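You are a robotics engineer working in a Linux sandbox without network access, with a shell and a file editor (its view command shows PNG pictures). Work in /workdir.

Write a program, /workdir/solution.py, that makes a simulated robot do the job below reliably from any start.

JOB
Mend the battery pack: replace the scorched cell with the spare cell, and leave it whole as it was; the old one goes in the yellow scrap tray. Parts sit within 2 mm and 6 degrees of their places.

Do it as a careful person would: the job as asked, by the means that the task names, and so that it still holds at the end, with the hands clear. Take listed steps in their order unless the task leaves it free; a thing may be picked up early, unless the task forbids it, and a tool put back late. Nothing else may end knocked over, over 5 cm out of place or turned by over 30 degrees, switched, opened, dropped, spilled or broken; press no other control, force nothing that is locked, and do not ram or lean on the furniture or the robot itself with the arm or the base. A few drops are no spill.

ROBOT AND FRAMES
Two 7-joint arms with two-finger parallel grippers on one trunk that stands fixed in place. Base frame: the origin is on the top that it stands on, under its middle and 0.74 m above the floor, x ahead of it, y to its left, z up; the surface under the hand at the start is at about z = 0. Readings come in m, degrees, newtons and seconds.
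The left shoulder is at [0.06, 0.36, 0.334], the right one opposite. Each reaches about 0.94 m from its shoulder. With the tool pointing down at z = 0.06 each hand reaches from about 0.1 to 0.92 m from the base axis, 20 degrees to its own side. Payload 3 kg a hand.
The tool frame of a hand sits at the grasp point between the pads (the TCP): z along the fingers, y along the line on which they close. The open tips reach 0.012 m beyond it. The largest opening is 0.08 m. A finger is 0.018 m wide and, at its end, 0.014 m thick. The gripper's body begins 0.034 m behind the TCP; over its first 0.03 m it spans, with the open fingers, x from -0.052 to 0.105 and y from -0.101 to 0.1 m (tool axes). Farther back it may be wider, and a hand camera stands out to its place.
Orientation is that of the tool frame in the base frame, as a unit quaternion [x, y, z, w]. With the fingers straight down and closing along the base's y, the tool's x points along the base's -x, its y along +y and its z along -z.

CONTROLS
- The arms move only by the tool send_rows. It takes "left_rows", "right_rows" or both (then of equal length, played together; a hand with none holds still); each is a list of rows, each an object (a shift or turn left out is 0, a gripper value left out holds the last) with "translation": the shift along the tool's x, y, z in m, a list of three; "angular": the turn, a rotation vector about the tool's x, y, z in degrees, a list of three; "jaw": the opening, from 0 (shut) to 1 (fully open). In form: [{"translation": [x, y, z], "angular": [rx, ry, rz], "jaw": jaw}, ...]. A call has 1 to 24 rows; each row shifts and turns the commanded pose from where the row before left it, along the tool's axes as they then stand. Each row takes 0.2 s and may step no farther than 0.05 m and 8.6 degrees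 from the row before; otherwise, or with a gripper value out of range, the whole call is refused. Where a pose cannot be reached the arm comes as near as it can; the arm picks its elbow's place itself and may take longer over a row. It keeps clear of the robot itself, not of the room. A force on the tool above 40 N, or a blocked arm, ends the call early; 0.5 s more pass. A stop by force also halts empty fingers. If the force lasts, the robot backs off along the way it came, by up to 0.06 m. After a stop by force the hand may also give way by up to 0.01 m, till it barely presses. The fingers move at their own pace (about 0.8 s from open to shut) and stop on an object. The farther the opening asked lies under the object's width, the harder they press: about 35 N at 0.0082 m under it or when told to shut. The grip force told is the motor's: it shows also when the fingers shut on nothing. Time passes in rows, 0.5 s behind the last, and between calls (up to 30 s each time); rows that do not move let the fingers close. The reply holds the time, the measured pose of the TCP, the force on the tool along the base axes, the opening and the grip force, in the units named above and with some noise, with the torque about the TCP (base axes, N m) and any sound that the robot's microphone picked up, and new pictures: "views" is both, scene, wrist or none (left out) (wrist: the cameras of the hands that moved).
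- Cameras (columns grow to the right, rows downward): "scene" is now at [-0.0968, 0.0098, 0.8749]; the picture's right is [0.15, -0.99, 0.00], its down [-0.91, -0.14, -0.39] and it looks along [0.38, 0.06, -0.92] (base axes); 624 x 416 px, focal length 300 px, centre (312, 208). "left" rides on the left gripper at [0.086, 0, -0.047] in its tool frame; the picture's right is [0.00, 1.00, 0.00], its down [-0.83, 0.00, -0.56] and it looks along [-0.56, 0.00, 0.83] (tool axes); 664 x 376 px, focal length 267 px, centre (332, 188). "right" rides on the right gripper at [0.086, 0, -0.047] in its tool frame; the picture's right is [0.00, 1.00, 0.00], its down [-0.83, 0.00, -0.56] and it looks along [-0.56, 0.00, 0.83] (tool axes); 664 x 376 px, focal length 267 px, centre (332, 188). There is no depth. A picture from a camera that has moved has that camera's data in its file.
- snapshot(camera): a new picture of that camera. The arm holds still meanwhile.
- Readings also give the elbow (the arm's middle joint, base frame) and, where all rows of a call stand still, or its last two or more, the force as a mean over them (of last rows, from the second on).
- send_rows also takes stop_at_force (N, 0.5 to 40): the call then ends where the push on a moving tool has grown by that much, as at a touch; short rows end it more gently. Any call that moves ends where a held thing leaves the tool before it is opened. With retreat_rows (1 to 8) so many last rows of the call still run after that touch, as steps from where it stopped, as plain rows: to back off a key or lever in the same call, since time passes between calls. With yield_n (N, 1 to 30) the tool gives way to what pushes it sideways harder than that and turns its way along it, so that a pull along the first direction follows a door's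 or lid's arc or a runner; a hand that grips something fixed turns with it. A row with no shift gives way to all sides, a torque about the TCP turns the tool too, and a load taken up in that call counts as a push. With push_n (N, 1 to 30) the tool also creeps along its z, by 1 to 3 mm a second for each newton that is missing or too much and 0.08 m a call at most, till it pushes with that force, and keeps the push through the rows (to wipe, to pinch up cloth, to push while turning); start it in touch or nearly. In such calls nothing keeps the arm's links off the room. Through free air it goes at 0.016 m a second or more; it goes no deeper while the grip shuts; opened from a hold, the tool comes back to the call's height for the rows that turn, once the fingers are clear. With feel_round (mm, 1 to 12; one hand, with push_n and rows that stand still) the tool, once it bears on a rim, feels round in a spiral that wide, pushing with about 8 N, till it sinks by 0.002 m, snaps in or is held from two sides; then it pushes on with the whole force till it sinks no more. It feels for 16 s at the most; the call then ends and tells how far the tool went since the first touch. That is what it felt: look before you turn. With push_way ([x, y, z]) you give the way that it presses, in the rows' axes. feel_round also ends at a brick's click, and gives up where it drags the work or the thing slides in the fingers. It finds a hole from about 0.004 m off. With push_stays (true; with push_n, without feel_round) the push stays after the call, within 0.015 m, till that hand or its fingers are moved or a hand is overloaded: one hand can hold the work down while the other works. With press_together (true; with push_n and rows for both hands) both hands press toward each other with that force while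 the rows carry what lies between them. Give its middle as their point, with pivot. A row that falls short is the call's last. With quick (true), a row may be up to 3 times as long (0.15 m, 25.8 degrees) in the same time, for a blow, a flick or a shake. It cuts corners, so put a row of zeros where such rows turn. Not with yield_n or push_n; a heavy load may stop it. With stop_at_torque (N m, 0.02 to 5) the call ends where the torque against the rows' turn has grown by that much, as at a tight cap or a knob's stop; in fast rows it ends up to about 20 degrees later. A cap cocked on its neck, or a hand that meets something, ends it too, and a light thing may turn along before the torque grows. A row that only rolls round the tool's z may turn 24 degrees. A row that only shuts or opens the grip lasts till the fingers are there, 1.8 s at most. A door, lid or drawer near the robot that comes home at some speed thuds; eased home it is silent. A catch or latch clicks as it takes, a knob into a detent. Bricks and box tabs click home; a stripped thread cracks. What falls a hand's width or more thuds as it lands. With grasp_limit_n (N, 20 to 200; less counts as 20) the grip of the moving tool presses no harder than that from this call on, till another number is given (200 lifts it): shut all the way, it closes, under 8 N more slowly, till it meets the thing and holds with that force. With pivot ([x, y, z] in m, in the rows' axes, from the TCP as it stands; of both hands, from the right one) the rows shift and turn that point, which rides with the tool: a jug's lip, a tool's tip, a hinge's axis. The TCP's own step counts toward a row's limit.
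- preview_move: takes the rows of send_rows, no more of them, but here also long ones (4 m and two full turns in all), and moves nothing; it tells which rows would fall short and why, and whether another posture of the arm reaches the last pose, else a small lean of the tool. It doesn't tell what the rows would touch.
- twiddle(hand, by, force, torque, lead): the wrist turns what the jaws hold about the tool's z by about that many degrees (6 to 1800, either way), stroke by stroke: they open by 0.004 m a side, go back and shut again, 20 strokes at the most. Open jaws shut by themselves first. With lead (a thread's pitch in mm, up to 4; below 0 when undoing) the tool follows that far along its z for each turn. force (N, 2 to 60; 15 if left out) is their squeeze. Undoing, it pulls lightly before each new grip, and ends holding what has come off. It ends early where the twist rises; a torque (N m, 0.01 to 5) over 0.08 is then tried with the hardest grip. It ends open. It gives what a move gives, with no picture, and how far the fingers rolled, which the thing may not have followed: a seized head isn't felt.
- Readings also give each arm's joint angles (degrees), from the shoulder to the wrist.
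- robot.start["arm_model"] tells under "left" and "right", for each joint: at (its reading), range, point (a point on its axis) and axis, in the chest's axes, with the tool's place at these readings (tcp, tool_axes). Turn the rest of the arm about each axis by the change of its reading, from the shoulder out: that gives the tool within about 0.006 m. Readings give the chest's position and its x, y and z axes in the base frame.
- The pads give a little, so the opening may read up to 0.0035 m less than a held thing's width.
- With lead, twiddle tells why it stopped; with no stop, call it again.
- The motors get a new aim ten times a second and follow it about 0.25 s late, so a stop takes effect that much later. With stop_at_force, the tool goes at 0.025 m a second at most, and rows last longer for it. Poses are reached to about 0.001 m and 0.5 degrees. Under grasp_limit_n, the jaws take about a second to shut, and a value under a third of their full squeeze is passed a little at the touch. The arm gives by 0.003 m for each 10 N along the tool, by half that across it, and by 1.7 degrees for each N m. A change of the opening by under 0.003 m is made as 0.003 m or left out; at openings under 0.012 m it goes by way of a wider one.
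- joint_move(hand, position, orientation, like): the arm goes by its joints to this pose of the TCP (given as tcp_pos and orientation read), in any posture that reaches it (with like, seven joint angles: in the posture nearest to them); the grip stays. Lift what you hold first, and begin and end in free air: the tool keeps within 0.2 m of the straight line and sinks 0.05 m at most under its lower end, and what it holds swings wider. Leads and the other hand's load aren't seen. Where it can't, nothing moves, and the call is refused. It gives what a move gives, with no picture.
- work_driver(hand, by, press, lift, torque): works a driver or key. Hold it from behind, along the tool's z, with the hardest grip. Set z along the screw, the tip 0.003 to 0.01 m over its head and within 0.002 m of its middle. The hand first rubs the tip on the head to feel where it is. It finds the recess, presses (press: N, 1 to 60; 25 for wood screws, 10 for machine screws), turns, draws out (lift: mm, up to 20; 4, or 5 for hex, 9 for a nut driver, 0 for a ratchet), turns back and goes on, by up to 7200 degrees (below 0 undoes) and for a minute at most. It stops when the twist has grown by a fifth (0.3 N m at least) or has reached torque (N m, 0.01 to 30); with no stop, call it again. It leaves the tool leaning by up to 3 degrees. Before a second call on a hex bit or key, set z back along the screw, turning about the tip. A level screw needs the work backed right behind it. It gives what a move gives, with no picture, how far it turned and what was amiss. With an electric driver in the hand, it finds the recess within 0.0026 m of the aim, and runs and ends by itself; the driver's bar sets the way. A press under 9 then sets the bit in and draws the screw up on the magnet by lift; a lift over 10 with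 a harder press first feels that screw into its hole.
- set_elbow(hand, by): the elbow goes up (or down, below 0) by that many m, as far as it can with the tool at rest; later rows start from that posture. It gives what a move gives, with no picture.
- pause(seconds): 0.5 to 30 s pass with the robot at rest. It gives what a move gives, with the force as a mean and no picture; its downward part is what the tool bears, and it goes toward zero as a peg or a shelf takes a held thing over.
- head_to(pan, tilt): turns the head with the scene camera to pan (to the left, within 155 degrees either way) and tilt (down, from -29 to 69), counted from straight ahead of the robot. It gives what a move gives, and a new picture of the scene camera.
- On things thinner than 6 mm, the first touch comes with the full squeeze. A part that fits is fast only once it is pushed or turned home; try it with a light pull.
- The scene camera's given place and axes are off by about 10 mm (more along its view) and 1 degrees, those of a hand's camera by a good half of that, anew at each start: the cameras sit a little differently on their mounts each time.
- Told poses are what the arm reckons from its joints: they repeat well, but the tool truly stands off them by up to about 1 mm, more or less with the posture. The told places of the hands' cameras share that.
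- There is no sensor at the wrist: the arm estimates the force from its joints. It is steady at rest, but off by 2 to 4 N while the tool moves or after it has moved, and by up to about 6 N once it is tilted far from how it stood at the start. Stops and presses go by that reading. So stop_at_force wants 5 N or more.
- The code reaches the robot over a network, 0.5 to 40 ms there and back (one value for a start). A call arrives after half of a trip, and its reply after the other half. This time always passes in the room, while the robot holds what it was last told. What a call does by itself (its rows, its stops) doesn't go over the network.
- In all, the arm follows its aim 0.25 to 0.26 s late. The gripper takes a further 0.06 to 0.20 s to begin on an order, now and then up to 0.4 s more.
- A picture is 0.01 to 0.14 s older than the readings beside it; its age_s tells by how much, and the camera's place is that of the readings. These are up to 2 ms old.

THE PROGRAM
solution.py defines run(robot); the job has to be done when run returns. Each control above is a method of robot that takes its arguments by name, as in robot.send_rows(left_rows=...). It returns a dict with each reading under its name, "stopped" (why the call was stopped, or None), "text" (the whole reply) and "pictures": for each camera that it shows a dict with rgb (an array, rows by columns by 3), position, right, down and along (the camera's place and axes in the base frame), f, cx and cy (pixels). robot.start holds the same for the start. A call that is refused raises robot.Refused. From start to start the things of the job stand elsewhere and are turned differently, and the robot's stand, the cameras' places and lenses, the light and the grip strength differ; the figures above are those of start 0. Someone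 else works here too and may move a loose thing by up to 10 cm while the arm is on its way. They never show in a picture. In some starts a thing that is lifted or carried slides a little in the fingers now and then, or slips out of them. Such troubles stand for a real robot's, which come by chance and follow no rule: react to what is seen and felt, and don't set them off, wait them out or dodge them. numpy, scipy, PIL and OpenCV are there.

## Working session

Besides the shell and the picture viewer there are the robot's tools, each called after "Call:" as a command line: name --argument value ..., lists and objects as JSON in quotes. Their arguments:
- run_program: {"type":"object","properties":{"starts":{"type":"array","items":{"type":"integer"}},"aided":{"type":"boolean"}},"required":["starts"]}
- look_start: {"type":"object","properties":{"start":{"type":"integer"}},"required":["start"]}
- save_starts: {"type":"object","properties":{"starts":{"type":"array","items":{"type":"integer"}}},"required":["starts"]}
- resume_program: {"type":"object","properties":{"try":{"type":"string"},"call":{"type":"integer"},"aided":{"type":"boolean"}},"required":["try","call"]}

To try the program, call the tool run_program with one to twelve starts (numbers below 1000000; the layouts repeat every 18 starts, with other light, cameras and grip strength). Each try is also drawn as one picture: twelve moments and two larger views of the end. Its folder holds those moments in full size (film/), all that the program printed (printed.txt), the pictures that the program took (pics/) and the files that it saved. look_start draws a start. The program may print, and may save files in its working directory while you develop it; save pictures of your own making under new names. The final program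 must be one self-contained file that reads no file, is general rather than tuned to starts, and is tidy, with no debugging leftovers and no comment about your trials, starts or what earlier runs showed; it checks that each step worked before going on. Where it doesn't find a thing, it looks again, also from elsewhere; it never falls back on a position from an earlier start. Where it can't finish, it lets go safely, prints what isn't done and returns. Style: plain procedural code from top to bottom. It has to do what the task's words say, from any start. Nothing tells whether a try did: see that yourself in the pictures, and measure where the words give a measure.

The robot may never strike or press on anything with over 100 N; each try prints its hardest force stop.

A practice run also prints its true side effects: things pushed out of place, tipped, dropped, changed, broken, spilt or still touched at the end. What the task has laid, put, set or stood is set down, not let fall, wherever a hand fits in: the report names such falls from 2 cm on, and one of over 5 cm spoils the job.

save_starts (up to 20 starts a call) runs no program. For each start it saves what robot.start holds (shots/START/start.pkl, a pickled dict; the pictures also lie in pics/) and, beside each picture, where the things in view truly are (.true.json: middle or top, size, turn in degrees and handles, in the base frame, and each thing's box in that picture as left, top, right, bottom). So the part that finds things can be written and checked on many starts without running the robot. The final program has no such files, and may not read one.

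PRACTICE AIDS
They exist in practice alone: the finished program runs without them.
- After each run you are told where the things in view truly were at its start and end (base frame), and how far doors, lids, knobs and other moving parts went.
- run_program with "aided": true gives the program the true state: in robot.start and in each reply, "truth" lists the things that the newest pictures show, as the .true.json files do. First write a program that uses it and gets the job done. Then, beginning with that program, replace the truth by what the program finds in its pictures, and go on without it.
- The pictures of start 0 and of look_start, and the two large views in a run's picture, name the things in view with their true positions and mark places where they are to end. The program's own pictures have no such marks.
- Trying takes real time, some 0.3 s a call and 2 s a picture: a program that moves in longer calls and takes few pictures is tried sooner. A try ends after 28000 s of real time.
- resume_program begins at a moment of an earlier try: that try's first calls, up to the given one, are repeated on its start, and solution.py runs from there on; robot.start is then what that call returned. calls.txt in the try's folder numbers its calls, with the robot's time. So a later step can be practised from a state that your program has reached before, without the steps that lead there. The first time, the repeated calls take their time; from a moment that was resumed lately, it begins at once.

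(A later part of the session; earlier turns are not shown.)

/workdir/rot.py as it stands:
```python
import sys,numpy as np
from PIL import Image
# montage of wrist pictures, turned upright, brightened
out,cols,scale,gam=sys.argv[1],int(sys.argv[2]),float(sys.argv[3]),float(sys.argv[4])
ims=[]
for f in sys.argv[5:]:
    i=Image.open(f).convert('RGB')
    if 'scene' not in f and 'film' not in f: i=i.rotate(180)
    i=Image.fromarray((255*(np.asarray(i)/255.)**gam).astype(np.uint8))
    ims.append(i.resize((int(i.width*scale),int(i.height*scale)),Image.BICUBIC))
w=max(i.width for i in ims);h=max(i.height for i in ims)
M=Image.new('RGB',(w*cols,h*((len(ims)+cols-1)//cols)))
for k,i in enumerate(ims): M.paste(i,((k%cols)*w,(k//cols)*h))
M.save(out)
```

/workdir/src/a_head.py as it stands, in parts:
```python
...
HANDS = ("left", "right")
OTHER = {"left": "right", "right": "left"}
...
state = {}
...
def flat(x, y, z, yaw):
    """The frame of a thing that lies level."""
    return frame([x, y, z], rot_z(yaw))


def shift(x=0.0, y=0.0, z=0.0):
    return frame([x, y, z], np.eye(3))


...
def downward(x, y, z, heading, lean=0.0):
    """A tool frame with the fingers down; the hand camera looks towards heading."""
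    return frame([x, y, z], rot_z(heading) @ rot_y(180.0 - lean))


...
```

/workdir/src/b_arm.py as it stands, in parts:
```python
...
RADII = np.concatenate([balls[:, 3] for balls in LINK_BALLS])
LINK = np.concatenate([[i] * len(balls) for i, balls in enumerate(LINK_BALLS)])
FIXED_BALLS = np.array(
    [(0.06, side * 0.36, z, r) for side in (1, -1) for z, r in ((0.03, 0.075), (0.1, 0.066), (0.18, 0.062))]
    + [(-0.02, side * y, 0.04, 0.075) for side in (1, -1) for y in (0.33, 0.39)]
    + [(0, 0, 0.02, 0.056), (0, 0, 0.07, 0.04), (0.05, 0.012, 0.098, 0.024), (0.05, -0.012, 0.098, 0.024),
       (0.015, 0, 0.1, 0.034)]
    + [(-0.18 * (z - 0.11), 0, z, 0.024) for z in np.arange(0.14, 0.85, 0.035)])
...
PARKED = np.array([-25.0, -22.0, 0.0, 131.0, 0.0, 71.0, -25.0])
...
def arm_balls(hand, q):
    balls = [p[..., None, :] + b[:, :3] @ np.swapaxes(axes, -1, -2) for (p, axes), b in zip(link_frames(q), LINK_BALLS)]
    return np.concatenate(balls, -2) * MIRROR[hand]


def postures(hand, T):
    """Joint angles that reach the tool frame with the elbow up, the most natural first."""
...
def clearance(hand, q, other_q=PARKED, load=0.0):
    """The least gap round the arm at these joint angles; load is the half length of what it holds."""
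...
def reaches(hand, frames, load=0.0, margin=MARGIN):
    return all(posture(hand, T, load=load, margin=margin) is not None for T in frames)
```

View /workdir/start0/pics/000_scene.png

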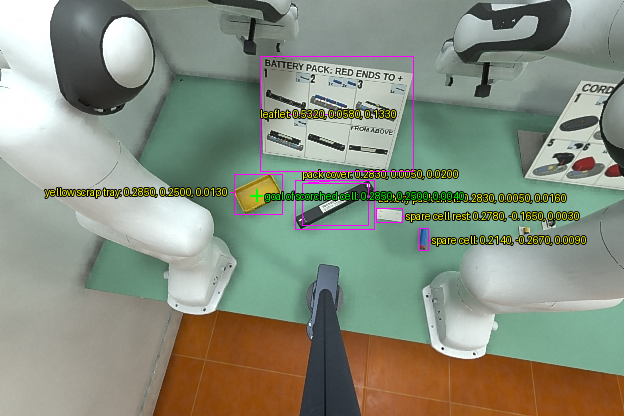

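```bash
cd /workdir; ls v; ls runs/003_start0/pics runs/007_start0/pics runs/008_start0/pics; cat runs/008_start0/printed.txt | head -80; cat runs/006_start0/printed.txt | head -120
```

```text
a.png
b.png
runs/003_start0/pics:
000_left.json
000_left.png
000_right.json
000_right.png
000_scene.json
000_scene.png
003_right.json
003_right.png
006_right.json
006_right.png
008_right.json
008_right.png
010_right.json
010_right.png
011_right.json
011_right.png
013_right.json
013_right.png
017_right.json
017_right.png
021_right.json
021_right.png
022_right.json
022_right.png
022_scene.json
022_scene.png

runs/007_start0/pics:
048_right.json
048_right.png
049_right.json
049_right.png
050_right.json
050_right.png
051_right.json
051_right.png
053_right.json
053_right.png
061_right.json
061_right.png
061_scene.json
061_scene.png

runs/008_start0/pics:
049_right.json
049_right.png
056_right.json
056_right.png
065_right.json
065_right.png
067_right.json
067_right.png
070_right.json
070_right.png
071_right.json
071_right.png
072_right.json
072_right.png
080_right.json
080_right.png
dict_keys(['stopped', 'text', 'time_s', 'left_tcp_pos', 'left_orientation', 'left_force', 'left_ft_torque', 'left_width', 'left_grasp_force', 'left_joint angles', 'left_elbow', 'right_tcp_pos', 'right_orientation', 'right_force', 'right_ft_torque', 'right_width', 'right_grasp_force', 'right_joint angles', 'right_elbow', 'chest position', 'chest axes', 'head pan, tilt', 'taken', 'truth', 'pictures', 'arm_model'])
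right to [0.283  0.0055 0.15  ] err mm [-13.9   6.2 -17.5] deg 10.03 F [0.5, -0.5, -1.2] w 0.0317 t 49.7 q [  47.   22.   19.  121.  163.  -33. -161.]
    >> right hand out of reach, approached as far as the arm can: row 4 (row 4: joint 5, 6 at its end (1 is at the shoulder); short by 0.007 m and 3.0 degrees)
right jmove [0.283  0.0055 0.12  ] err mm [ 0.  -0.2  0. ] deg 0.14 like [ 59.   4.   0. 151.  -0.  24. -68.] got [ 58.   4.   1. 151.   0.  24. -68.] t 54.3
[ 58.   4.   1. 151.   0.  24. -68.]
[ 58.   4.   1. 151.   0.  24. -68.]
[ 58.   4.   1. 151.   0.  24. -68.]
right to [0.283  0.0055 0.05  ] err mm [0.3 0.2 0.5] deg 0.14 F [0.9, 0.3, -1.1] w 0.0317 t 59.8 q [ 57.  17.   1. 150.  -1.  13. -68.]
right to [0.283  0.0055 0.031 ] err mm [ 0.  -0.5 -0.6] deg 0.14 F [0.3, 0.2, -0.1] w 0.0317 t 60.8 q [ 57.  21.   1. 149.  -2.  10. -67.]
right grip 0.0 -> 0.015 21.3 F [0.4, 0.3, -0.7] t 62.5
right to [0.283  0.0055 0.045 ] err mm [-0.3  0.   0.4] deg 0.53 F [2.7, -0.5, -2.2] w 0.015 t 63.6 q [ 58.  18.   1. 149.  -2.  13. -66.]
right to [0.3309 0.0416 0.055 ] err mm [0.2 0.5 0.3] deg 0.21 F [1.4, 1.0, -1.6] w 0.015 t 64.6 q [ 54.  22.   2. 139.  -2.  19. -70.]
STOP stopped in row 5 (right hand): the force on the tool passed its limit at 40 N (the readings are from after the stop); the commanded pose is now the measured one
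right to [0.3309 0.0416 0.0105] err mm [-0.1 -0.   2. ] deg 0.3 F [1.0, 1.4, -0.2] w 0.015 t 67.1 q [ 54.  29.   2. 138.  -3.  14. -69.]
    >> stops so far: 1, the hardest at 40 N
    >> stopped in row 5 (right hand): the force on the tool passed its limit at 40 N (the readings are from after the stop); the commanded pose is now the measured one
right grip 0.03 -> 0.03 0.0 F [0.8, 1.2, -0.1] t 68.2
right to [0.3309 0.0416 0.07  ] err mm [-0.5 -0.1  0.2] deg 0.36 F [1.0, -0.4, -3.2] w 0.03 t 69.2 q [ 53.  19.   3. 140.  -2.  21. -70.]
    >> stops so far: 1, the hardest at 40 N
     battery pack shell [0.283, 0.005, 0.016] [0.26, 0.034, 0.031] -53.0 0 [0.0, 0.031]
     lithium cell [0.24, 0.063, 0.012] [0.064, 0.018, 0.018] -53.0 3 [0.003, 0.022]
     spare cell [0.214, -0.267, 0.009] [0.064, 0.018, 0.018] 174.0 0 [0.0, 0.018]
     lithium cell [0.326, -0.052, 0.012] [0.064, 0.018, 0.018] -53.0 4 [0.002, 0.022]
     protection board [0.331, 0.042, 0.004] [0.15, 0.016, 0.007] -53.0 0 [0.0, 0.007]
     pack cover [0.212, -0.049, 0.014] [0.215, 0.034, 0.023] -53.0 1 [0.0, 0.027]
     scorched cell [0.283, 0.006, 0.012] [0.064, 0.018, 0.018] -53.0 3 [0.003, 0.022]
     scrap None [0.124, 0.079] -52.0 None None
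     leaflet [0.532, 0.058, 0.133] [0.42, 0.193, 0.265] -91.0 0 [0.0, 0.265]
     yellow scrap tray [0.285, 0.25, 0.013] [0.13, 0.085, 0.025] -52.0 0 [0.0, 0.025]
     spare cell rest [0.278, -0.165, 0.003] [0.076, 0.036, 0.007] -90.0 0 [0.0, 0.007]
right jmove [0.3025 0.0202 0.073 ] err mm [-0.2 -0.2 -0.2] deg 0.22 like [ 57.  17.   0. 140.   6.  32.  15.] got [ 58.  17.  -1. 140.   7.  32.  14.] t 71.9
    >> stops so far: 1, the hardest at 40 N
right jmove [0.283  0.0055 0.07  ] err mm [ 0.  -0.1  0.1] deg 0.26 like [ 59.  13.   0. 150.  -0.  16. -68.] got [ 56.  13.   3. 150.  -2.  17. -67.] t 74.6
    >> stops so far: 1, the hardest at 40 N
right to [0.283  0.0055 0.0205] err mm [0.1 0.3 0.2] deg 0.49 F [1.7, 0.3, -0.9] w 0.03 t 76.1 q [ 56.  23.   1. 148.  -4.   9. -65.]
    >> stops so far: 1, the hardest at 40 N
right grip 0.0 -> 0.0169 24.1 F [2.1, -1.2, -0.8] t 77.3
0 [0.2831, 0.0055, 0.0223] [2.2, -0.4, -1.6] [0.03, 0.32, -0.11] [ 56.  22.   2. 148.  -4.   9. -65.]
    >> stops so far: 1, the hardest at 40 N
1 [0.283, 0.0056, 0.024] [2.3, -0.5, -2.1] [-0.1, 0.33, -0.23] [ 56.  22.   2. 148.  -4.   9. -65.]
    >> stops so far: 1, the hardest at 40 N
2 [0.2828, 0.0055, 0.0262] [1.7, -0.6, -2.6] [-0.05, 0.2, -0.21] [ 56.  22.   2. 149.  -4.   9. -65.]
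    >> stops so far: 1, the hardest at 40 N
3 [0.2827, 0.0056, 0.0287] [2.3, -0.6, -2.7] [-0.06, 0.33, -0.24] [ 56.  21.   2. 149.  -4.  10. -65.]
    >> stops so far: 1, the hardest at 40 N
4 [0.2828, 0.0054, 0.0304] [1.8, -1.4, -2.2] [0.07, 0.18, -0.15] [ 56.  21.   2. 149.  -4.  10. -65.]
    >> stops so far: 1, the hardest at 40 N
5 [0.283, 0.0053, 0.0322] [1.6, -1.1, -2.3] [0.04, 0.06, -0.15] [ 56.  20.   2. 149.  -4.  10. -65.]
    >> stops so far: 1, the hardest at 40 N
right to [0.283  0.0055 0.05  ] err mm [0.2 0.  0.2] deg 0.46 F [2.1, 0.0, -1.7] w 0.0169 t 85.0 q [ 55.  17.   3. 149.  -4.  14. -66.]
    >> stops so far: 1, the hardest at 40 N
     battery pack shell [0.283, 0.005, 0.016] [0.26, 0.034, 0.031] -53.0 0 [0.0, 0.031]
     lithium cell [0.239, 0.063, 0.012] [0.064, 0.018, 0.018] -53.0 2 [0.003, 0.022]
     spare cell [0.214, -0.267, 0.009] [0.064, 0.018, 0.018] 174.0 0 [0.0, 0.018]
     lithium cell [0.326, -0.052, 0.012] [0.064, 0.018, 0.018] -53.0 4 [0.002, 0.022]
     protection board [0.331, 0.042, 0.004] [0.15, 0.016, 0.007] -53.0 0 [0.0, 0.007]
     pack cover [0.212, -0.049, 0.014] [0.215, 0.034, 0.023] -53.0 1 [0.0, 0.027]
     scorched cell [0.283, 0.006, 0.041] [0.064, 0.018, 0.018] -53.0 11 [0.031, 0.052]
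     scrap None [0.124, 0.079] -52.0 None None
     spare cell rest [0.278, -0.165, 0.003] [0.076, 0.036, 0.007] -90.0 0 [0.0, 0.007]
     leaflet [0.532, 0.058, 0.133] [0.42, 0.193, 0.265] -91.0 0 [0.0, 0.265]
     yellow scrap tray [0.285, 0.25, 0.013] [0.13, 0.085, 0.025] -52.0 0 [0.0, 0.025]
    >> stops so far: 1, the hardest at 40 N
left to [0.4  0.2  0.33] err mm [ 0.3 -0.1 -0.5] deg 0.16 F [0.7, 2.5, -0.4] w 0.08 t 1.9
right to [ 0.38 -0.25  0.3 ] err mm [-0.5 -0.1 -0.6] deg 0.26 F [0.4, 1.5, -2.3] w 0.08 t 3.6
right to [ 0.3552 -0.0908  0.1   ] err mm [-0.8  0.8  1.3] deg 0.42 F [0.4, 0.5, -0.3] w 0.08 t 7.4
right to [ 0.3552 -0.0908  0.022 ] err mm [ 0.6 -0.6 -0.7] deg 0.25 F [0.5, -0.9, 0.5] w 0.056 t 8.3
right grip 0.0 -> 0.0336 35.0 F [0.9, -0.9, 0.9] t 9.4
left to [0.2649 0.029  0.08  ] err mm [-0.7  0.1  0.7] deg 0.35 F [0.2, 1.9, 0.6] w 0.08 t 11.9
left to [0.277 0.013 0.025] err mm [ 0.6  0.2 -0.9] deg 0.37 F [-0.7, 1.6, 1.6] w 0.056 t 12.8
left grip 0.0 -> 0.0336 35.7 F [-1.1, 1.7, 1.5] t 14.4
0 [0.2774, 0.0133, 0.0247] [-1.5, 2.5, -0.8] [-0.46, -0.36, -0.11] [0.3557, -0.0914, 0.0216] [0.0, 0.6, 0.8] [-0.37, 0.01, -0.21]
     battery pack shell [0.283, 0.005, 0.016] [0.26, 0.034, 0.031] -53.0 0 [0.0, 0.032]
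     pack cover [0.283, 0.005, 0.02] [0.215, 0.034, 0.023] -53.0 0 [0.008, 0.032]
1 [0.2769, 0.0137, 0.0255] [0.2, 2.9, -2.5] [-0.45, -0.19, -0.14] [0.3557, -0.0913, 0.0222] [-0.5, 0.4, 1.5] [-0.22, 0.01, -0.22]
     battery pack shell [0.283, 0.005, 0.017] [0.26, 0.034, 0.031] -53.0 0 [0.0, 0.033]
     pack cover [0.283, 0.005, 0.021] [0.215, 0.034, 0.023] -53.0 0 [0.009, 0.033]
2 [0.2768, 0.0137, 0.0259] [-1.2, 1.9, -4.1] [-0.24, -0.32, -0.22] [0.3556, -0.0912, 0.0224] [0.0, 1.3, 2.5] [-0.3, 0.0, -0.29]
     battery pack shell [0.283, 0.005, 0.017] [0.26, 0.034, 0.031] -53.0 0 [0.0, 0.033]
     pack cover [0.283, 0.005, 0.021] [0.215, 0.034, 0.023] -53.0 0 [0.009, 0.033]
3 [0.2763, 0.0137, 0.0266] [-0.4, 0.9, -5.3] [-0.09, -0.38, -0.09] [0.3553, -0.0908, 0.0227] [-0.7, 1.1, 4.3] [-0.07, 0.26, -0.37]
     battery pack shell [0.282, 0.006, 0.018] [0.26, 0.034, 0.031] -53.0 1 [0.001, 0.034]
     pack cover [0.282, 0.006, 0.022] [0.215, 0.034, 0.023] -53.0 0 [0.009, 0.034]
4 [0.2773, 0.0139, 0.0272] [-1.0, -1.0, -5.2] [-0.07, -0.26, -0.29] [0.3557, -0.0908, 0.023] [-0.5, 2.1, 3.6] [-0.13, 0.08, -0.28]
     battery pack shell [0.283, 0.006, 0.018] [0.26, 0.034, 0.031] -53.0 1 [0.001, 0.035]
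     pack cover [0.283, 0.006, 0.022] [0.215, 0.034, 0.023] -53.0 1 [0.01, 0.035]
5 [0.2771, 0.0133, 0.0278] [-0.7, 1.6, -7.1] [-0.16, -0.26, -0.05] [0.3558, -0.0912, 0.0232] [0.0, 0.4, 5.4] [0.06, 0.32, -0.25]
     battery pack shell [0.283, 0.005, 0.019] [0.26, 0.034, 0.031] -53.0 1 [0.001, 0.036]
     pack cover [0.283, 0.005, 0.023] [0.215, 0.034, 0.023] -53.0 1 [0.01, 0.036]
6 [0.2768, 0.0135, 0.0282] [0.0, 0.2, -6.7] [0.06, -0.21, -0.05] [0.3555, -0.091, 0.0232] [-0.2, 1.9, 4.9] [-0.12, 0.27, -0.34]
     battery pack shell [0.282, 0.005, 0.019] [0.26, 0.034, 0.031] -53.0 1 [0.001, 0.037]
     pack cover [0.282, 0.005, 0.023] [0.215, 0.034, 0.023] -53.0 1 [0.01, 0.037]
7 [0.2776, 0.0135, 0.0326] [0.0, 1.2, -0.3] [-0.29, -0.27, -0.23] [0.3557, -0.0913, 0.0218] [0.4, 0.5, -0.9] [-0.4, 0.09, -0.04]
    >> heard: pop
     battery pack shell [0.283, 0.005, 0.016] [0.26, 0.034, 0.031] -53.0 0 [0.0, 0.031]
     pack cover [0.283, 0.005, 0.028] [0.215, 0.034, 0.023] -53.0 1 [0.015, 0.04]
8 [0.2773, 0.0135, 0.0334] [0.3, 0.2, -1.5] [-0.21, -0.12, -0.23] [0.3557, -0.0913, 0.0218] [0.4, 0.5, -1.0] [-0.39, 0.13, -0.12]
     battery pack shell [0.283, 0.005, 0.016] [0.26, 0.034, 0.031] -53.0 0 [0.0, 0.031]
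     pack cover [0.283, 0.005, 0.028] [0.215, 0.034, 0.023] -53.0 1 [0.016, 0.041]
9 [0.2773, 0.0134, 0.0342] [-0.7, 0.8, -1.6] [-0.2, -0.25, -0.3] [0.3556, -0.0912, 0.0218] [-0.2, 0.8, -0.7] [-0.4, 0.08, -0.05]
     battery pack shell [0.283, 0.005, 0.016] [0.26, 0.034, 0.031] -53.0 0 [0.0, 0.031]
     pack cover [0.283, 0.005, 0.029] [0.215, 0.034, 0.023] -53.0 1 [0.017, 0.042]
right grip 0.06 -> 0.0597 0.1 F [0.1, 0.8, -1.4] t 26.7
right to [ 0.3793 -0.1228  0.1   ] err mm [-0.1 -0.5  0. ] deg 0.12 F [0.6, 2.4, -0.9] w 0.0597 t 28.0
right to [ 0.3  -0.25  0.2 ] err mm [0.1 1.7 1. ] deg 0.3 F [0.2, 0.4, -1.4] w 0.0597 t 30.1
left to [0.277 0.013 0.08 ] err mm [0.5 0.  0.1] deg 0.23 F [1.0, 0.4, -1.8] w 0.0336 t 31.6
left to [ 0.2051 -0.0412  0.08  ] err mm [-0.9  0.4  0.6] deg 0.38 F [1.2, 1.2, 1.2] w 0.0336 t 32.8
left to [ 0.2051 -0.0412  0.0175] err mm [ 1.1 -0.2  2.1] deg 0.47 F [-2.1, 1.5, 3.9] w 0.0336 t 34.7
left grip 0.06 -> 0.0597 0.0 F [0.7, 0.8, 1.3] t 35.8
left to [ 0.2051 -0.0412  0.12  ] err mm [ 0.2  0.4 -0.8] deg 0.18 F [1.2, 0.5, -1.4] w 0.0597 t 37.0
left to [0.35 0.3  0.25] err mm [-1.6 -0.4  0.5] deg 0.47 F [-1.6, 0.1, 1.1] w 0.0597 t 39.5
right to [0.3052 0.0217 0.119 ] err mm [-0.7 -0.5 -1. ] deg 0.4 F [2.1, 1.3, 1.0] w 0.0597 t 41.6
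     battery pack shell [0.283, 0.005, 0.016] [0.26, 0.034, 0.031] -53.0 0 [0.0, 0.031]
     lithium cell [0.24, 0.063, 0.012] [0.064, 0.018, 0.018] -53.0 3 [0.003, 0.022]
     spare cell [0.214, -0.267, 0.009] [0.064, 0.018, 0.018] 174.0 0 [0.0, 0.018]
     lithium cell [0.326, -0.052, 0.012] [0.064, 0.018, 0.018] -53.0 4 [0.002, 0.022]
     protection board [0.283, 0.006, 0.025] [0.15, 0.016, 0.007] -53.0 0 [0.021, 0.028]
     pack cover [0.212, -0.049, 0.014] [0.215, 0.034, 0.023] -53.0 1 [0.0, 0.027]
     scorched cell [0.283, 0.006, 0.012] [0.064, 0.018, 0.018] -53.0 3 [0.003, 0.022]
     scrap None [0.124, 0.079] -52.0 None None
     spare cell rest [0.278, -0.165, 0.003] [0.076, 0.036, 0.007] -90.0 0 [0.0, 0.007]
     leaflet [0.532, 0.058, 0.133] [0.42, 0.193, 0.265] -91.0 0 [0.0, 0.265]
     yellow scrap tray [0.285, 0.25, 0.013] [0.13, 0.085, 0.025] -52.0 0 [0.0, 0.025]
right to [ 0.3349 -0.031   0.0749] err mm [-0.1 -0.2 -0. ] deg 0.36 F [0.2, -0.1, -1.1] w 0.0597 t 42.8
right to [0.2988 0.0169 0.0749] err mm [ 0.1  0.5 -0.3] deg 0.14 F [0.9, 1.0, -1.1] w 0.0597 t 43.8
right to [0.2627 0.0648 0.0749] err mm [-0.6 -0.4 -0.1] deg 0.17 F [0.1, 1.3, -0.7] w 0.0597 t 44.8
right to [ 0.2925 -0.0504  0.0875] err mm [0.6 0.3 1.1] deg 0.18 F [0.9, 1.4, -0.5] w 0.0597 t 46.9
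right to [0.2323 0.0294 0.0875] err mm [ 0.4 -0.8 -1. ] deg 0.25 F [1.7, -0.7, -2.2] w 0.0597 t 48.0
```

```bash
cd /workdir; python3 rot.py v/a.png 2 1.4 0.8 runs/008_start0/pics/049_right.png runs/008_start0/pics/056_right.png runs/008_start0/pics/065_right.png runs/008_start0/pics/067_right.png runs/008_start0/pics/070_right.png runs/008_start0/pics/072_right.png; ls runs/006_start0/pics runs/002_start0/pics; python3 rot.py v/b.png 2 1.4 0.8 runs/003_start0/pics/0{03,06,08,10,13,17}_right.png
```

```text
runs/002_start0/pics:
000_left.json
000_left.png
000_right.json
000_right.png
000_scene.json
000_scene.png
003_right.json
003_right.png
005_right.json
005_right.png
008_right.json
008_right.png
010_right.json
010_right.png
012_right.json
012_right.png
015_right.json
015_right.png
017_right.json
017_right.png
019_right.json
019_right.png
021_right.json
021_right.png
024_right.json
024_right.png

runs/006_start0/pics:
000_left.json
000_left.png
000_right.json
000_right.png
000_scene.json
000_scene.png
036_right.json
036_right.png
038_right.json
038_right.png
040_right.json
040_right.png
042_right.json
042_right.png
045_right.json
045_right.png
047_right.json
047_right.png
```

View /workdir/v/a.png

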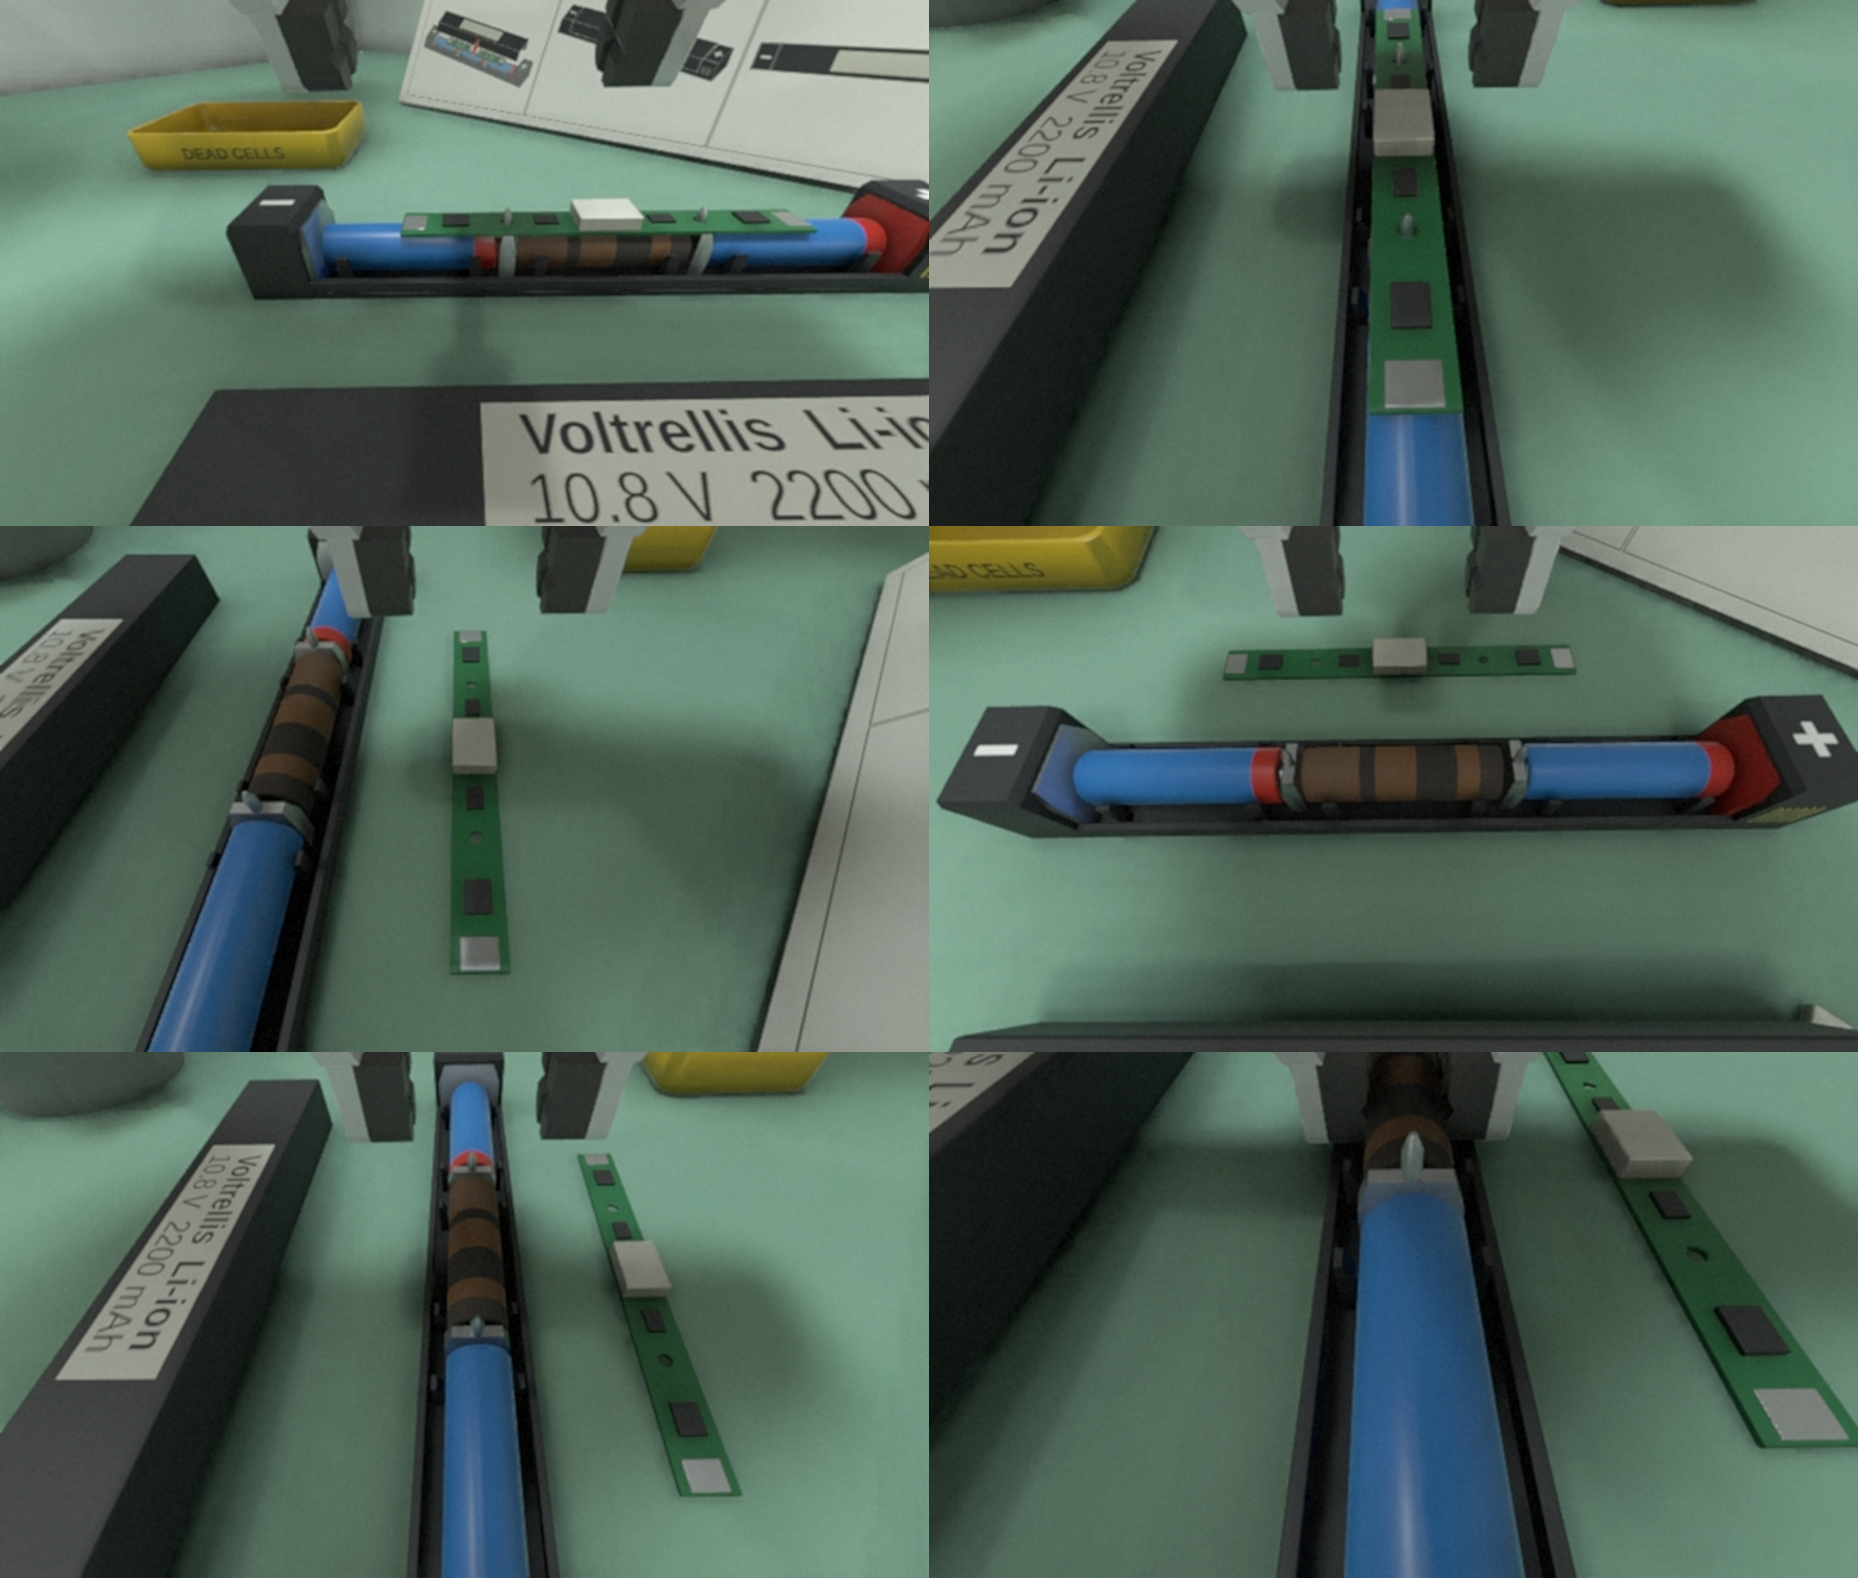

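View /workdir/v/b.png

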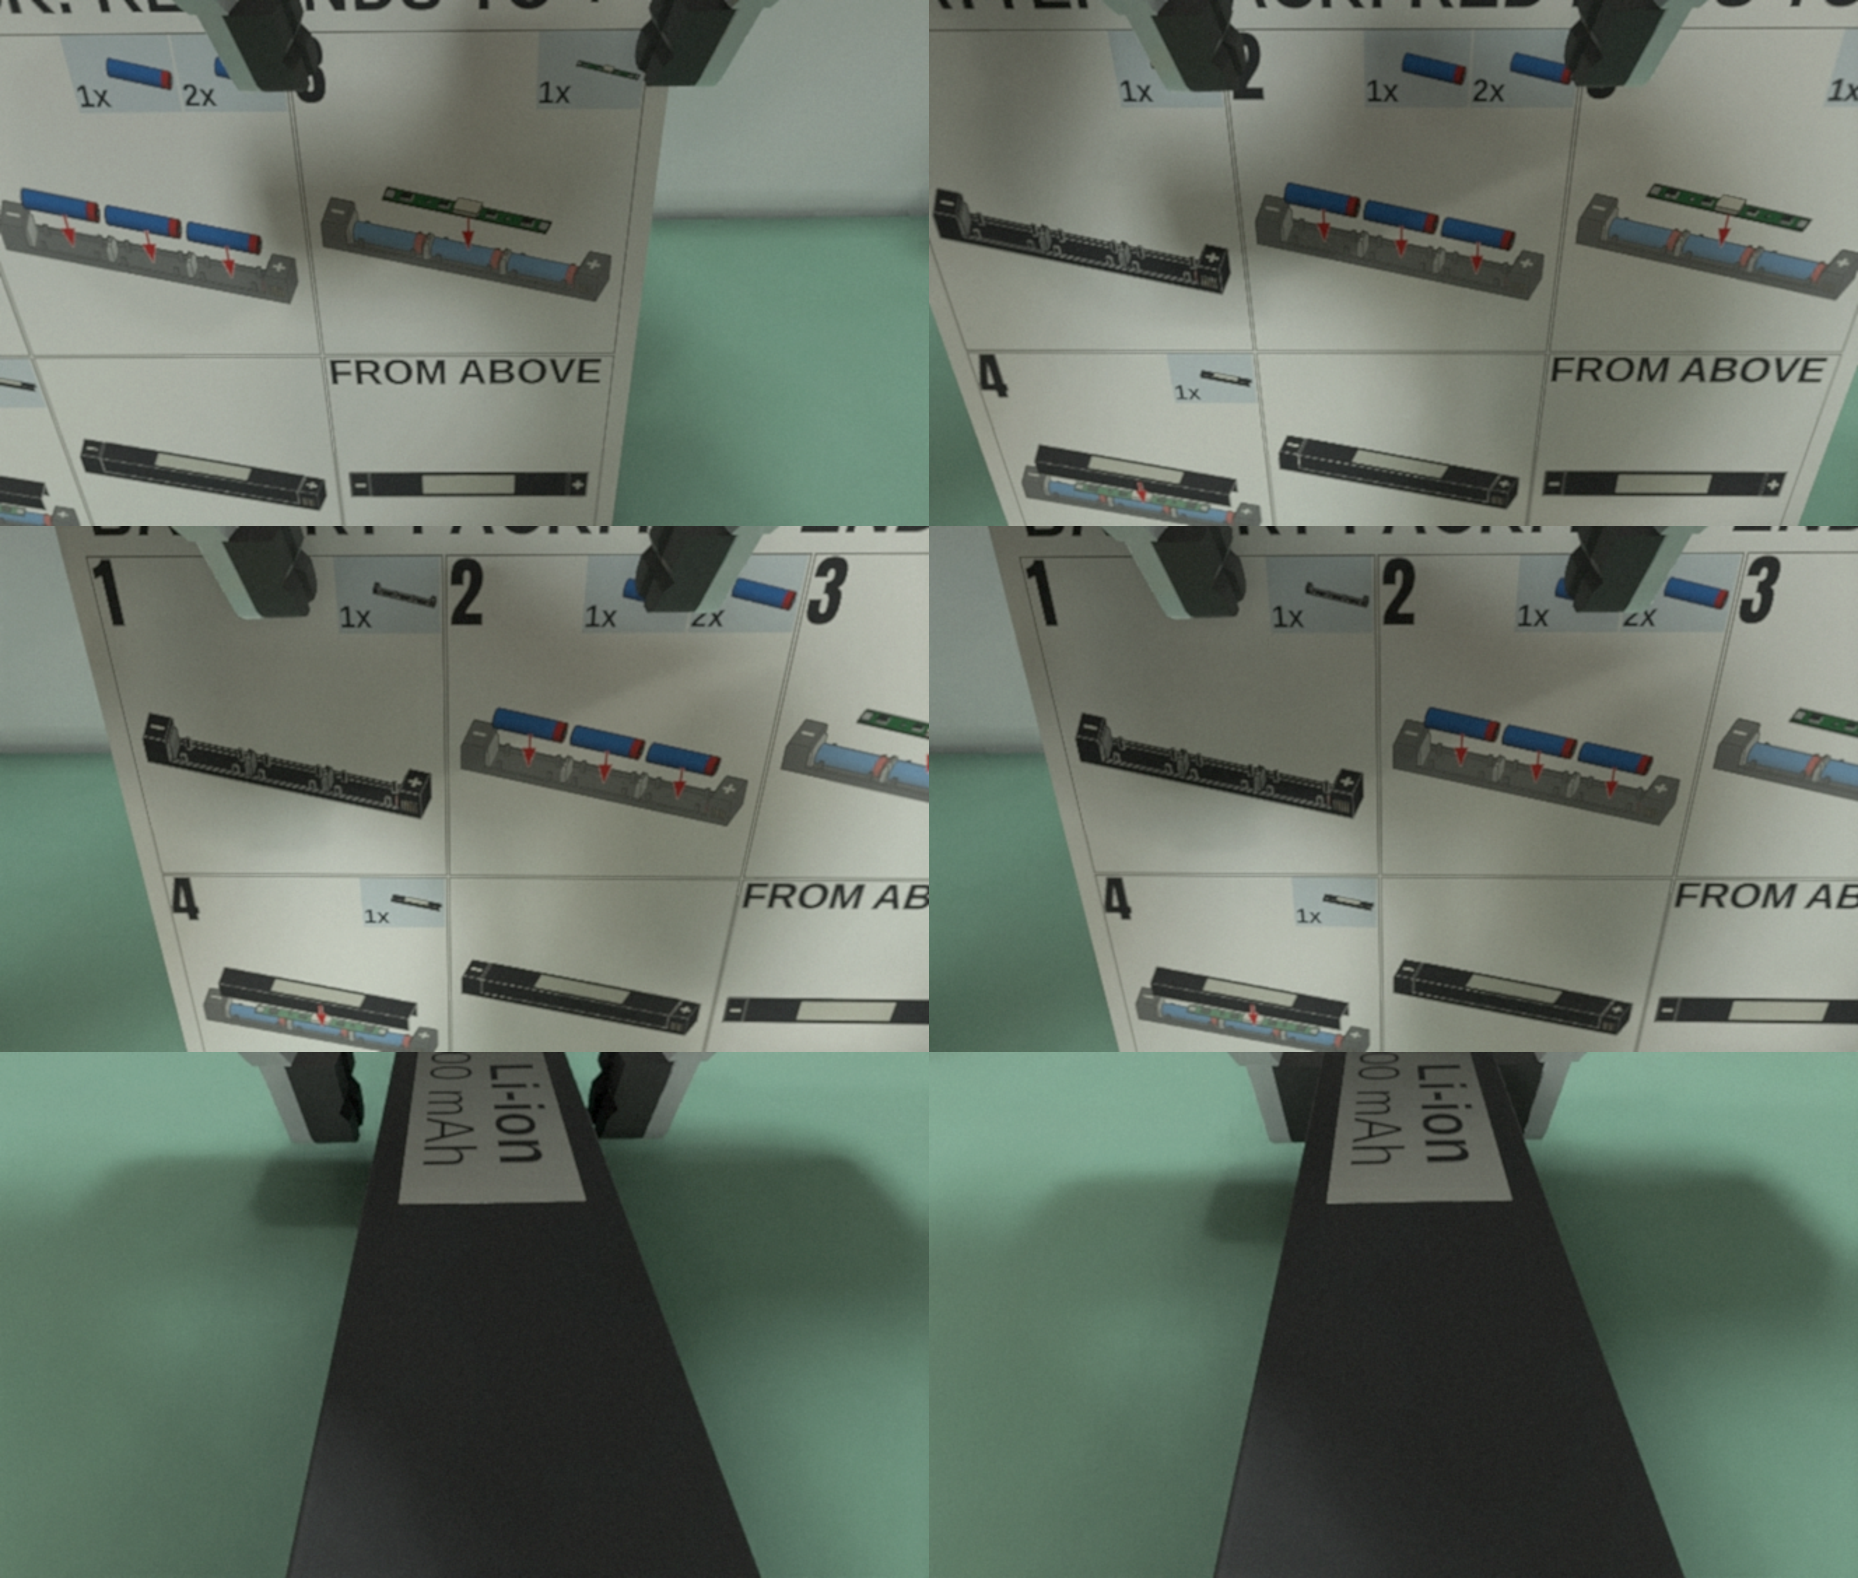

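```bash
cd /workdir/src; cat > t_reach.py <<'EOF'
import json,time
np.set_printoptions(suppress=True,linewidth=200,precision=3)
for i in range(18):
    L=json.load(open(f'../shots/{i}/pics/000_scene.true.json'))['things']
    T={t['name']:t for t in L if t['name']!='leaflet' or t['centre'][1]>-0.4}
    c=T['leaflet']['centre']; state['leaflet']=flat(c[0],c[1],0,T['leaflet']['yaw'])@shift(y=-0.0965)
    out=f"{i:2d} leaf {state['leaflet'][0,3]:.2f},{state['leaflet'][1,3]:.2f},{T['leaflet']['yaw']:.0f}"
    for n,k in (('battery pack shell','P'),('spare cell','S'),('yellow scrap tray','T'),('spare cell rest','R')):
        if n not in T: out+=f' | {k} none'; continue
        c=T[n]['centre']; F=flat(c[0],c[1],0,T[n]['yaw'])
        ok=''.join((h[0].upper() if e==0 else h[0]) if reaches(h,[F@downward(0,0,z,e) for z in (0.02,0.08)],margin=0.006) else '.' for h in HANDS for e in (0,180))
        out+=f" | {k} {c[0]:.3f},{c[1]:6.3f},{T[n]['yaw']:5.0f} {ok if k!='R' else ''}"
    print(out)
EOF
cat a_head.py b_arm.py t_reach.py > /tmp/t.py; python3 /tmp/t.py; cd ..; python3 montage.py 2>&1 | head -5; cat montage.py
```

```text
 0 leaf 0.44,0.06,-91 | P 0.283, 0.005,  -53 LlRr | S 0.214,-0.267,  174 Ll.. | T 0.285, 0.250,  -52 ..Rr | R 0.278,-0.165,  -90 
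 1 leaf 0.41,-0.04,-95 | P 0.266,-0.022, -131 LlRr | S 0.227,-0.298, -157 L... | T none | R 0.278,-0.215,  -90 
 2 leaf 0.42,0.14,-80 | P 0.246, 0.094, -128 LlRr | S 0.228,-0.081,  -92 Ll.r | T 0.238, 0.299,  -78 ..Rr | R 0.278,-0.115,  -90 
 3 leaf 0.49,0.12,-104 | P 0.180, 0.144,  -82 ..Rr | S 0.197,-0.076,  177 Ll.. | T 0.346, 0.118, -163 LlRr | R 0.278,-0.115,  -90 
 4 leaf 0.42,0.08,-93 | P 0.278, 0.081,  -96 L.Rr | S 0.165,-0.091,   15 Ll.. | T 0.209, 0.307,  -97 .... | R 0.278,-0.115,  -90 
 5 leaf 0.49,-0.06,-78 | P 0.197, 0.001, -111 LlRr | S 0.162,-0.201, -158 Ll.. | T 0.314, 0.262,  -92 ..Rr | R none
 6 leaf 0.49,-0.08,-87 | P 0.284,-0.033, -123 LlRr | S 0.218,-0.346, -172 .... | T 0.349, 0.178,  -90 LlRr | R 0.191,-0.236,  -72 
 7 leaf 0.48,-0.05,-100 | P 0.356, 0.074, -100 LlRr | S 0.358,-0.133,  -23 LlRr | T none | R 0.278,-0.215,  -90 
 8 leaf 0.49,-0.01,-92 | P 0.292, 0.027,  -93 LlRr | S 0.142, 0.034,  176 L.R. | T 0.386, 0.305,  -52 L.Rr | R none
 9 leaf 0.43,0.11,-94 | P 0.343, 0.071, -102 .... | S 0.195,-0.075,  122 Ll.. | T 0.287, 0.310,  -87 ..Rr | R 0.278,-0.165,  -90 
10 leaf 0.42,0.10,-90 | P 0.144, 0.029, -108 .... | S 0.301, 0.091, -134 LlRr | T 0.311,-0.064,  -77 LlRr | R 0.278,-0.215,  -90 
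11 leaf 0.51,0.14,-85 | P 0.171, 0.087, -115 ..Rr | S 0.291,-0.034,  119 LlRr | T 0.316, 0.196,  -95 ..Rr | R 0.278,-0.115,  -90 
12 leaf 0.42,0.22,-94 | P 0.277, 0.078, -113 LlRr | S 0.207,-0.212, -153 Ll.. | T 0.312, 0.337,  -73 ..Rr | R 0.278,-0.115,  -90 
13 leaf 0.52,0.07,-92 | P 0.201, 0.100, -102 ..Rr | S 0.181,-0.101,  155 Ll.. | T 0.382, 0.089,  146 LlRr | R 0.278,-0.115,  -90 
14 leaf 0.43,0.12,-74 | P 0.177, 0.094,  -94 ..Rr | S 0.312, 0.160,  164 LlRr | T 0.231, 0.347,  -85 .... | R none
15 leaf 0.42,-0.01,-90 | P 0.339,-0.033, -101 .... | S 0.228,-0.008,  113 LlRr | T none | R 0.228,-0.115,  -90 
16 leaf 0.42,0.09,-94 | P 0.295,-0.022, -109 LlRr | S 0.157,-0.130, -138 Ll.. | T none | R none
17 leaf 0.49,0.14,-82 | P 0.308, 0.037, -155 LlRr | S 0.198,-0.192, -163 Ll.. | T 0.340, 0.252,  -69 ..Rr | R 0.278,-0.115,  -90 
Traceback (most recent call last):
  File "/workdir/montage.py", line 13, in <module>
    montage(sys.argv[4:],sys.argv[1],int(sys.argv[2]),float(sys.argv[3]))
                         ~~~~~~~~^^^
IndexError: list index out of range
import sys
from PIL import Image
def montage(files, out, cols=2, scale=1.0):
    ims=[Image.open(f).convert('RGB') for f in files]
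    w=max(i.width for i in ims); h=max(i.height for i in ims)
    w=int(w*scale);h=int(h*scale)
    rows=(len(ims)+cols-1)//cols
    M=Image.new('RGB',(w*cols,h*rows))
    for k,i in enumerate(ims):
        M.paste(i.resize((int(i.width*scale),int(i.height*scale)),Image.LANCZOS),((k%cols)*w,(k//cols)*h))
    M.save(out)
if __name__=='__main__':
    montage(sys.argv[4:],sys.argv[1],int(sys.argv[2]),float(sys.argv[3]))
```

```bash
cd /workdir/src; cat > t_reach2.py <<'EOF'
np.set_printoptions(suppress=True,linewidth=200,precision=3)
def why(hand,T):
    q=postures(hand,T)
    if not len(q): return 'noIK'
    c=clearance(hand,q); k=np.argmax(c)
    b=arm_balls(hand,q[k]); o=arm_balls(OTHER[hand],PARKED)
    d=np.linalg.norm(b[:,None]-o[None],axis=-1)-RADII[:,None]-RADII; d[LINK<2]=9
    f=np.linalg.norm(b[:,None]-FIXED_BALLS[None,:,:3],axis=-1)-RADII[:,None]-FIXED_BALLS[:,3]; f[LINK<2]=9
    return np.round(q[k]),round(c[k],3),round(c[0],3),'other',np.unravel_index(d.argmin(),d.shape),round(d.min(),3),'fixed',np.unravel_index(f.argmin(),f.shape),round(f.min(),3)
for (x,y,yaw) in ((0.218,-0.346,-172),(0.227,-0.298,-157)):
  for e in (0,180):
    for lean in (0,15,-15):
      for z in (0.02,0.08):
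        print(x,y,e,lean,z,why('left',downward(x,y,z,yaw+e,lean)))
EOF
cat a_head.py b_arm.py t_reach2.py > /tmp/t.py; python3 /tmp/t.py | sed 's/np.int64//g; s/np.float64//g'; cd ..; python3 montage.py v/a.png 3 1.0 shots/{1,4,6,7,14,15,16,10,9}/pics/000_scene.png
```

```text
0.218 -0.346 0 0 0.02 (array([ 48.,  66.,  40.,  77., -47.,  54., -73.]), (0.006), (-0.037), 'other', ((15), (2)), (0.006), 'fixed', ((26), (3)), (0.038))
0.218 -0.346 0 0 0.08 (array([ 45.,  60.,  45.,  80., -46.,  58., -73.]), (-0.014), (-0.05), 'other', ((15), (1)), (-0.014), 'fixed', ((26), (4)), (0.044))
0.218 -0.346 0 15 0.02 (array([ 44.,  69.,  44.,  76., -33.,  53., -85.]), (0.026), (-0.011), 'other', ((15), (2)), (0.026), 'fixed', ((26), (4)), (0.055))
0.218 -0.346 0 15 0.08 (array([ 44.,  60.,  42.,  79., -25.,  55., -87.]), (0.002), (-0.027), 'other', ((15), (1)), (0.002), 'fixed', ((26), (4)), (0.061))
0.218 -0.346 0 -15 0.02 (array([ 76.,  56.,   5.,  79., -27.,  47., -74.]), (-0.027), (-0.031), 'other', ((18), (2)), (-0.027), 'fixed', ((19), (5)), (0.001))
0.218 -0.346 0 -15 0.08 (array([ 58.,  54.,  30.,  80., -48.,  58., -66.]), (-0.024), (-0.049), 'other', ((15), (1)), (-0.024), 'fixed', ((20), (5)), (0.017))
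0.218 -0.346 180 0 0.02 (array([ 62.,  58.,  20.,  79., -24.,  47.,  97.]), (-0.015), (-0.037), 'other', ((15), (2)), (-0.013), 'fixed', ((28), (4)), (-0.015))
0.218 -0.346 180 0 0.08 (array([ 45.,  60.,  45.,  80., -46.,  58., 107.]), (-0.014), (-0.05), 'other', ((15), (1)), (-0.014), 'fixed', ((28), (4)), (-0.01))
0.218 -0.346 180 15 0.02 (array([ 73.,  57.,   9.,  79., -31.,  48., 108.]), (-0.036), (-0.036), 'other', ((18), (2)), (-0.027), 'fixed', ((28), (3)), (-0.036))
0.218 -0.346 180 15 0.08 (array([ 69.,  50.,  14.,  81., -33.,  53., 108.]), (-0.029), (-0.049), 'other', ((15), (2)), (-0.029), 'fixed', ((28), (4)), (-0.029))
0.218 -0.346 180 -15 0.02 (array([ 52.,  63.,  30.,  77., -16.,  49.,  87.]), (-0.002), (-0.011), 'other', ((15), (2)), (0.011), 'fixed', ((28), (4)), (-0.002))
0.218 -0.346 180 -15 0.08 (array([ 44.,  60.,  42.,  79., -25.,  55.,  93.]), (0.002), (-0.027), 'other', ((15), (1)), (0.002), 'fixed', ((28), (5)), (0.005))
0.227 -0.298 0 0 0.02 (array([ 42.,  59.,  40.,  91., -48.,  48., -55.]), (0.046), (0.003), 'other', ((18), (1)), (0.046), 'fixed', ((26), (3)), (0.057))
0.227 -0.298 0 0 0.08 (array([ 40.,  52.,  43.,  94., -43.,  52., -57.]), (0.024), (-0.019), 'other', ((15), (1)), (0.024), 'fixed', ((26), (4)), (0.063))
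0.227 -0.298 0 15 0.02 (array([ 35.,  62.,  44.,  93., -36.,  41., -68.]), (0.074), (0.023), 'other', ((15), (1)), (0.075), 'fixed', ((26), (3)), (0.074))
0.227 -0.298 0 15 0.08 (array([ 36.,  52.,  42.,  97., -26.,  43., -72.]), (0.042), (-0.002), 'other', ((15), (1)), (0.042), 'fixed', ((26), (4)), (0.08))
0.227 -0.298 0 -15 0.02 (array([ 81.,  50.,  -3.,  90., -18.,  44., -65.]), (-0.016), (-0.016), 'other', ((18), (2)), (-0.016), 'fixed', ((19), (5)), (0.02))
0.227 -0.298 0 -15 0.08 (array([ 75.,  43.,   4.,  92., -23.,  50., -63.]), (-0.024), (-0.024), 'other', ((18), (1)), (-0.024), 'fixed', ((20), (5)), (0.035))
0.227 -0.298 180 0 0.02 (array([ 68.,  49.,   8.,  94., -10.,  38., 105.]), (0.003), (0.003), 'other', ((15), (2)), (0.015), 'fixed', ((28), (3)), (0.003))
0.227 -0.298 180 0 0.08 (array([ 52.,  46.,  28.,  95., -28.,  46., 115.]), (0.007), (-0.019), 'other', ((15), (1)), (0.01), 'fixed', ((28), (4)), (0.007))
0.227 -0.298 180 15 0.02 (array([ 96.,  53., -20.,  91.,   3.,  43., 104.]), (-0.017), (-0.017), 'other', ((18), (2)), (-0.016), 'fixed', ((28), (3)), (-0.017))
0.227 -0.298 180 15 0.08 (array([ 82.,  43.,  -4.,  93., -16.,  48., 113.]), (-0.024), (-0.024), 'other', ((18), (1)), (-0.024), 'fixed', ((28), (4)), (-0.01))
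0.227 -0.298 180 -15 0.02 (array([ 37.,  60.,  41.,  94., -32.,  40., 110.]), (0.018), (0.018), 'other', ((15), (1)), (0.071), 'fixed', ((28), (4)), (0.018))
0.227 -0.298 180 -15 0.08 (array([ 41.,  50.,  37.,  97., -19.,  42., 104.]), (0.024), (-0.002), 'other', ((15), (1)), (0.033), 'fixed', ((28), (5)), (0.024))
```

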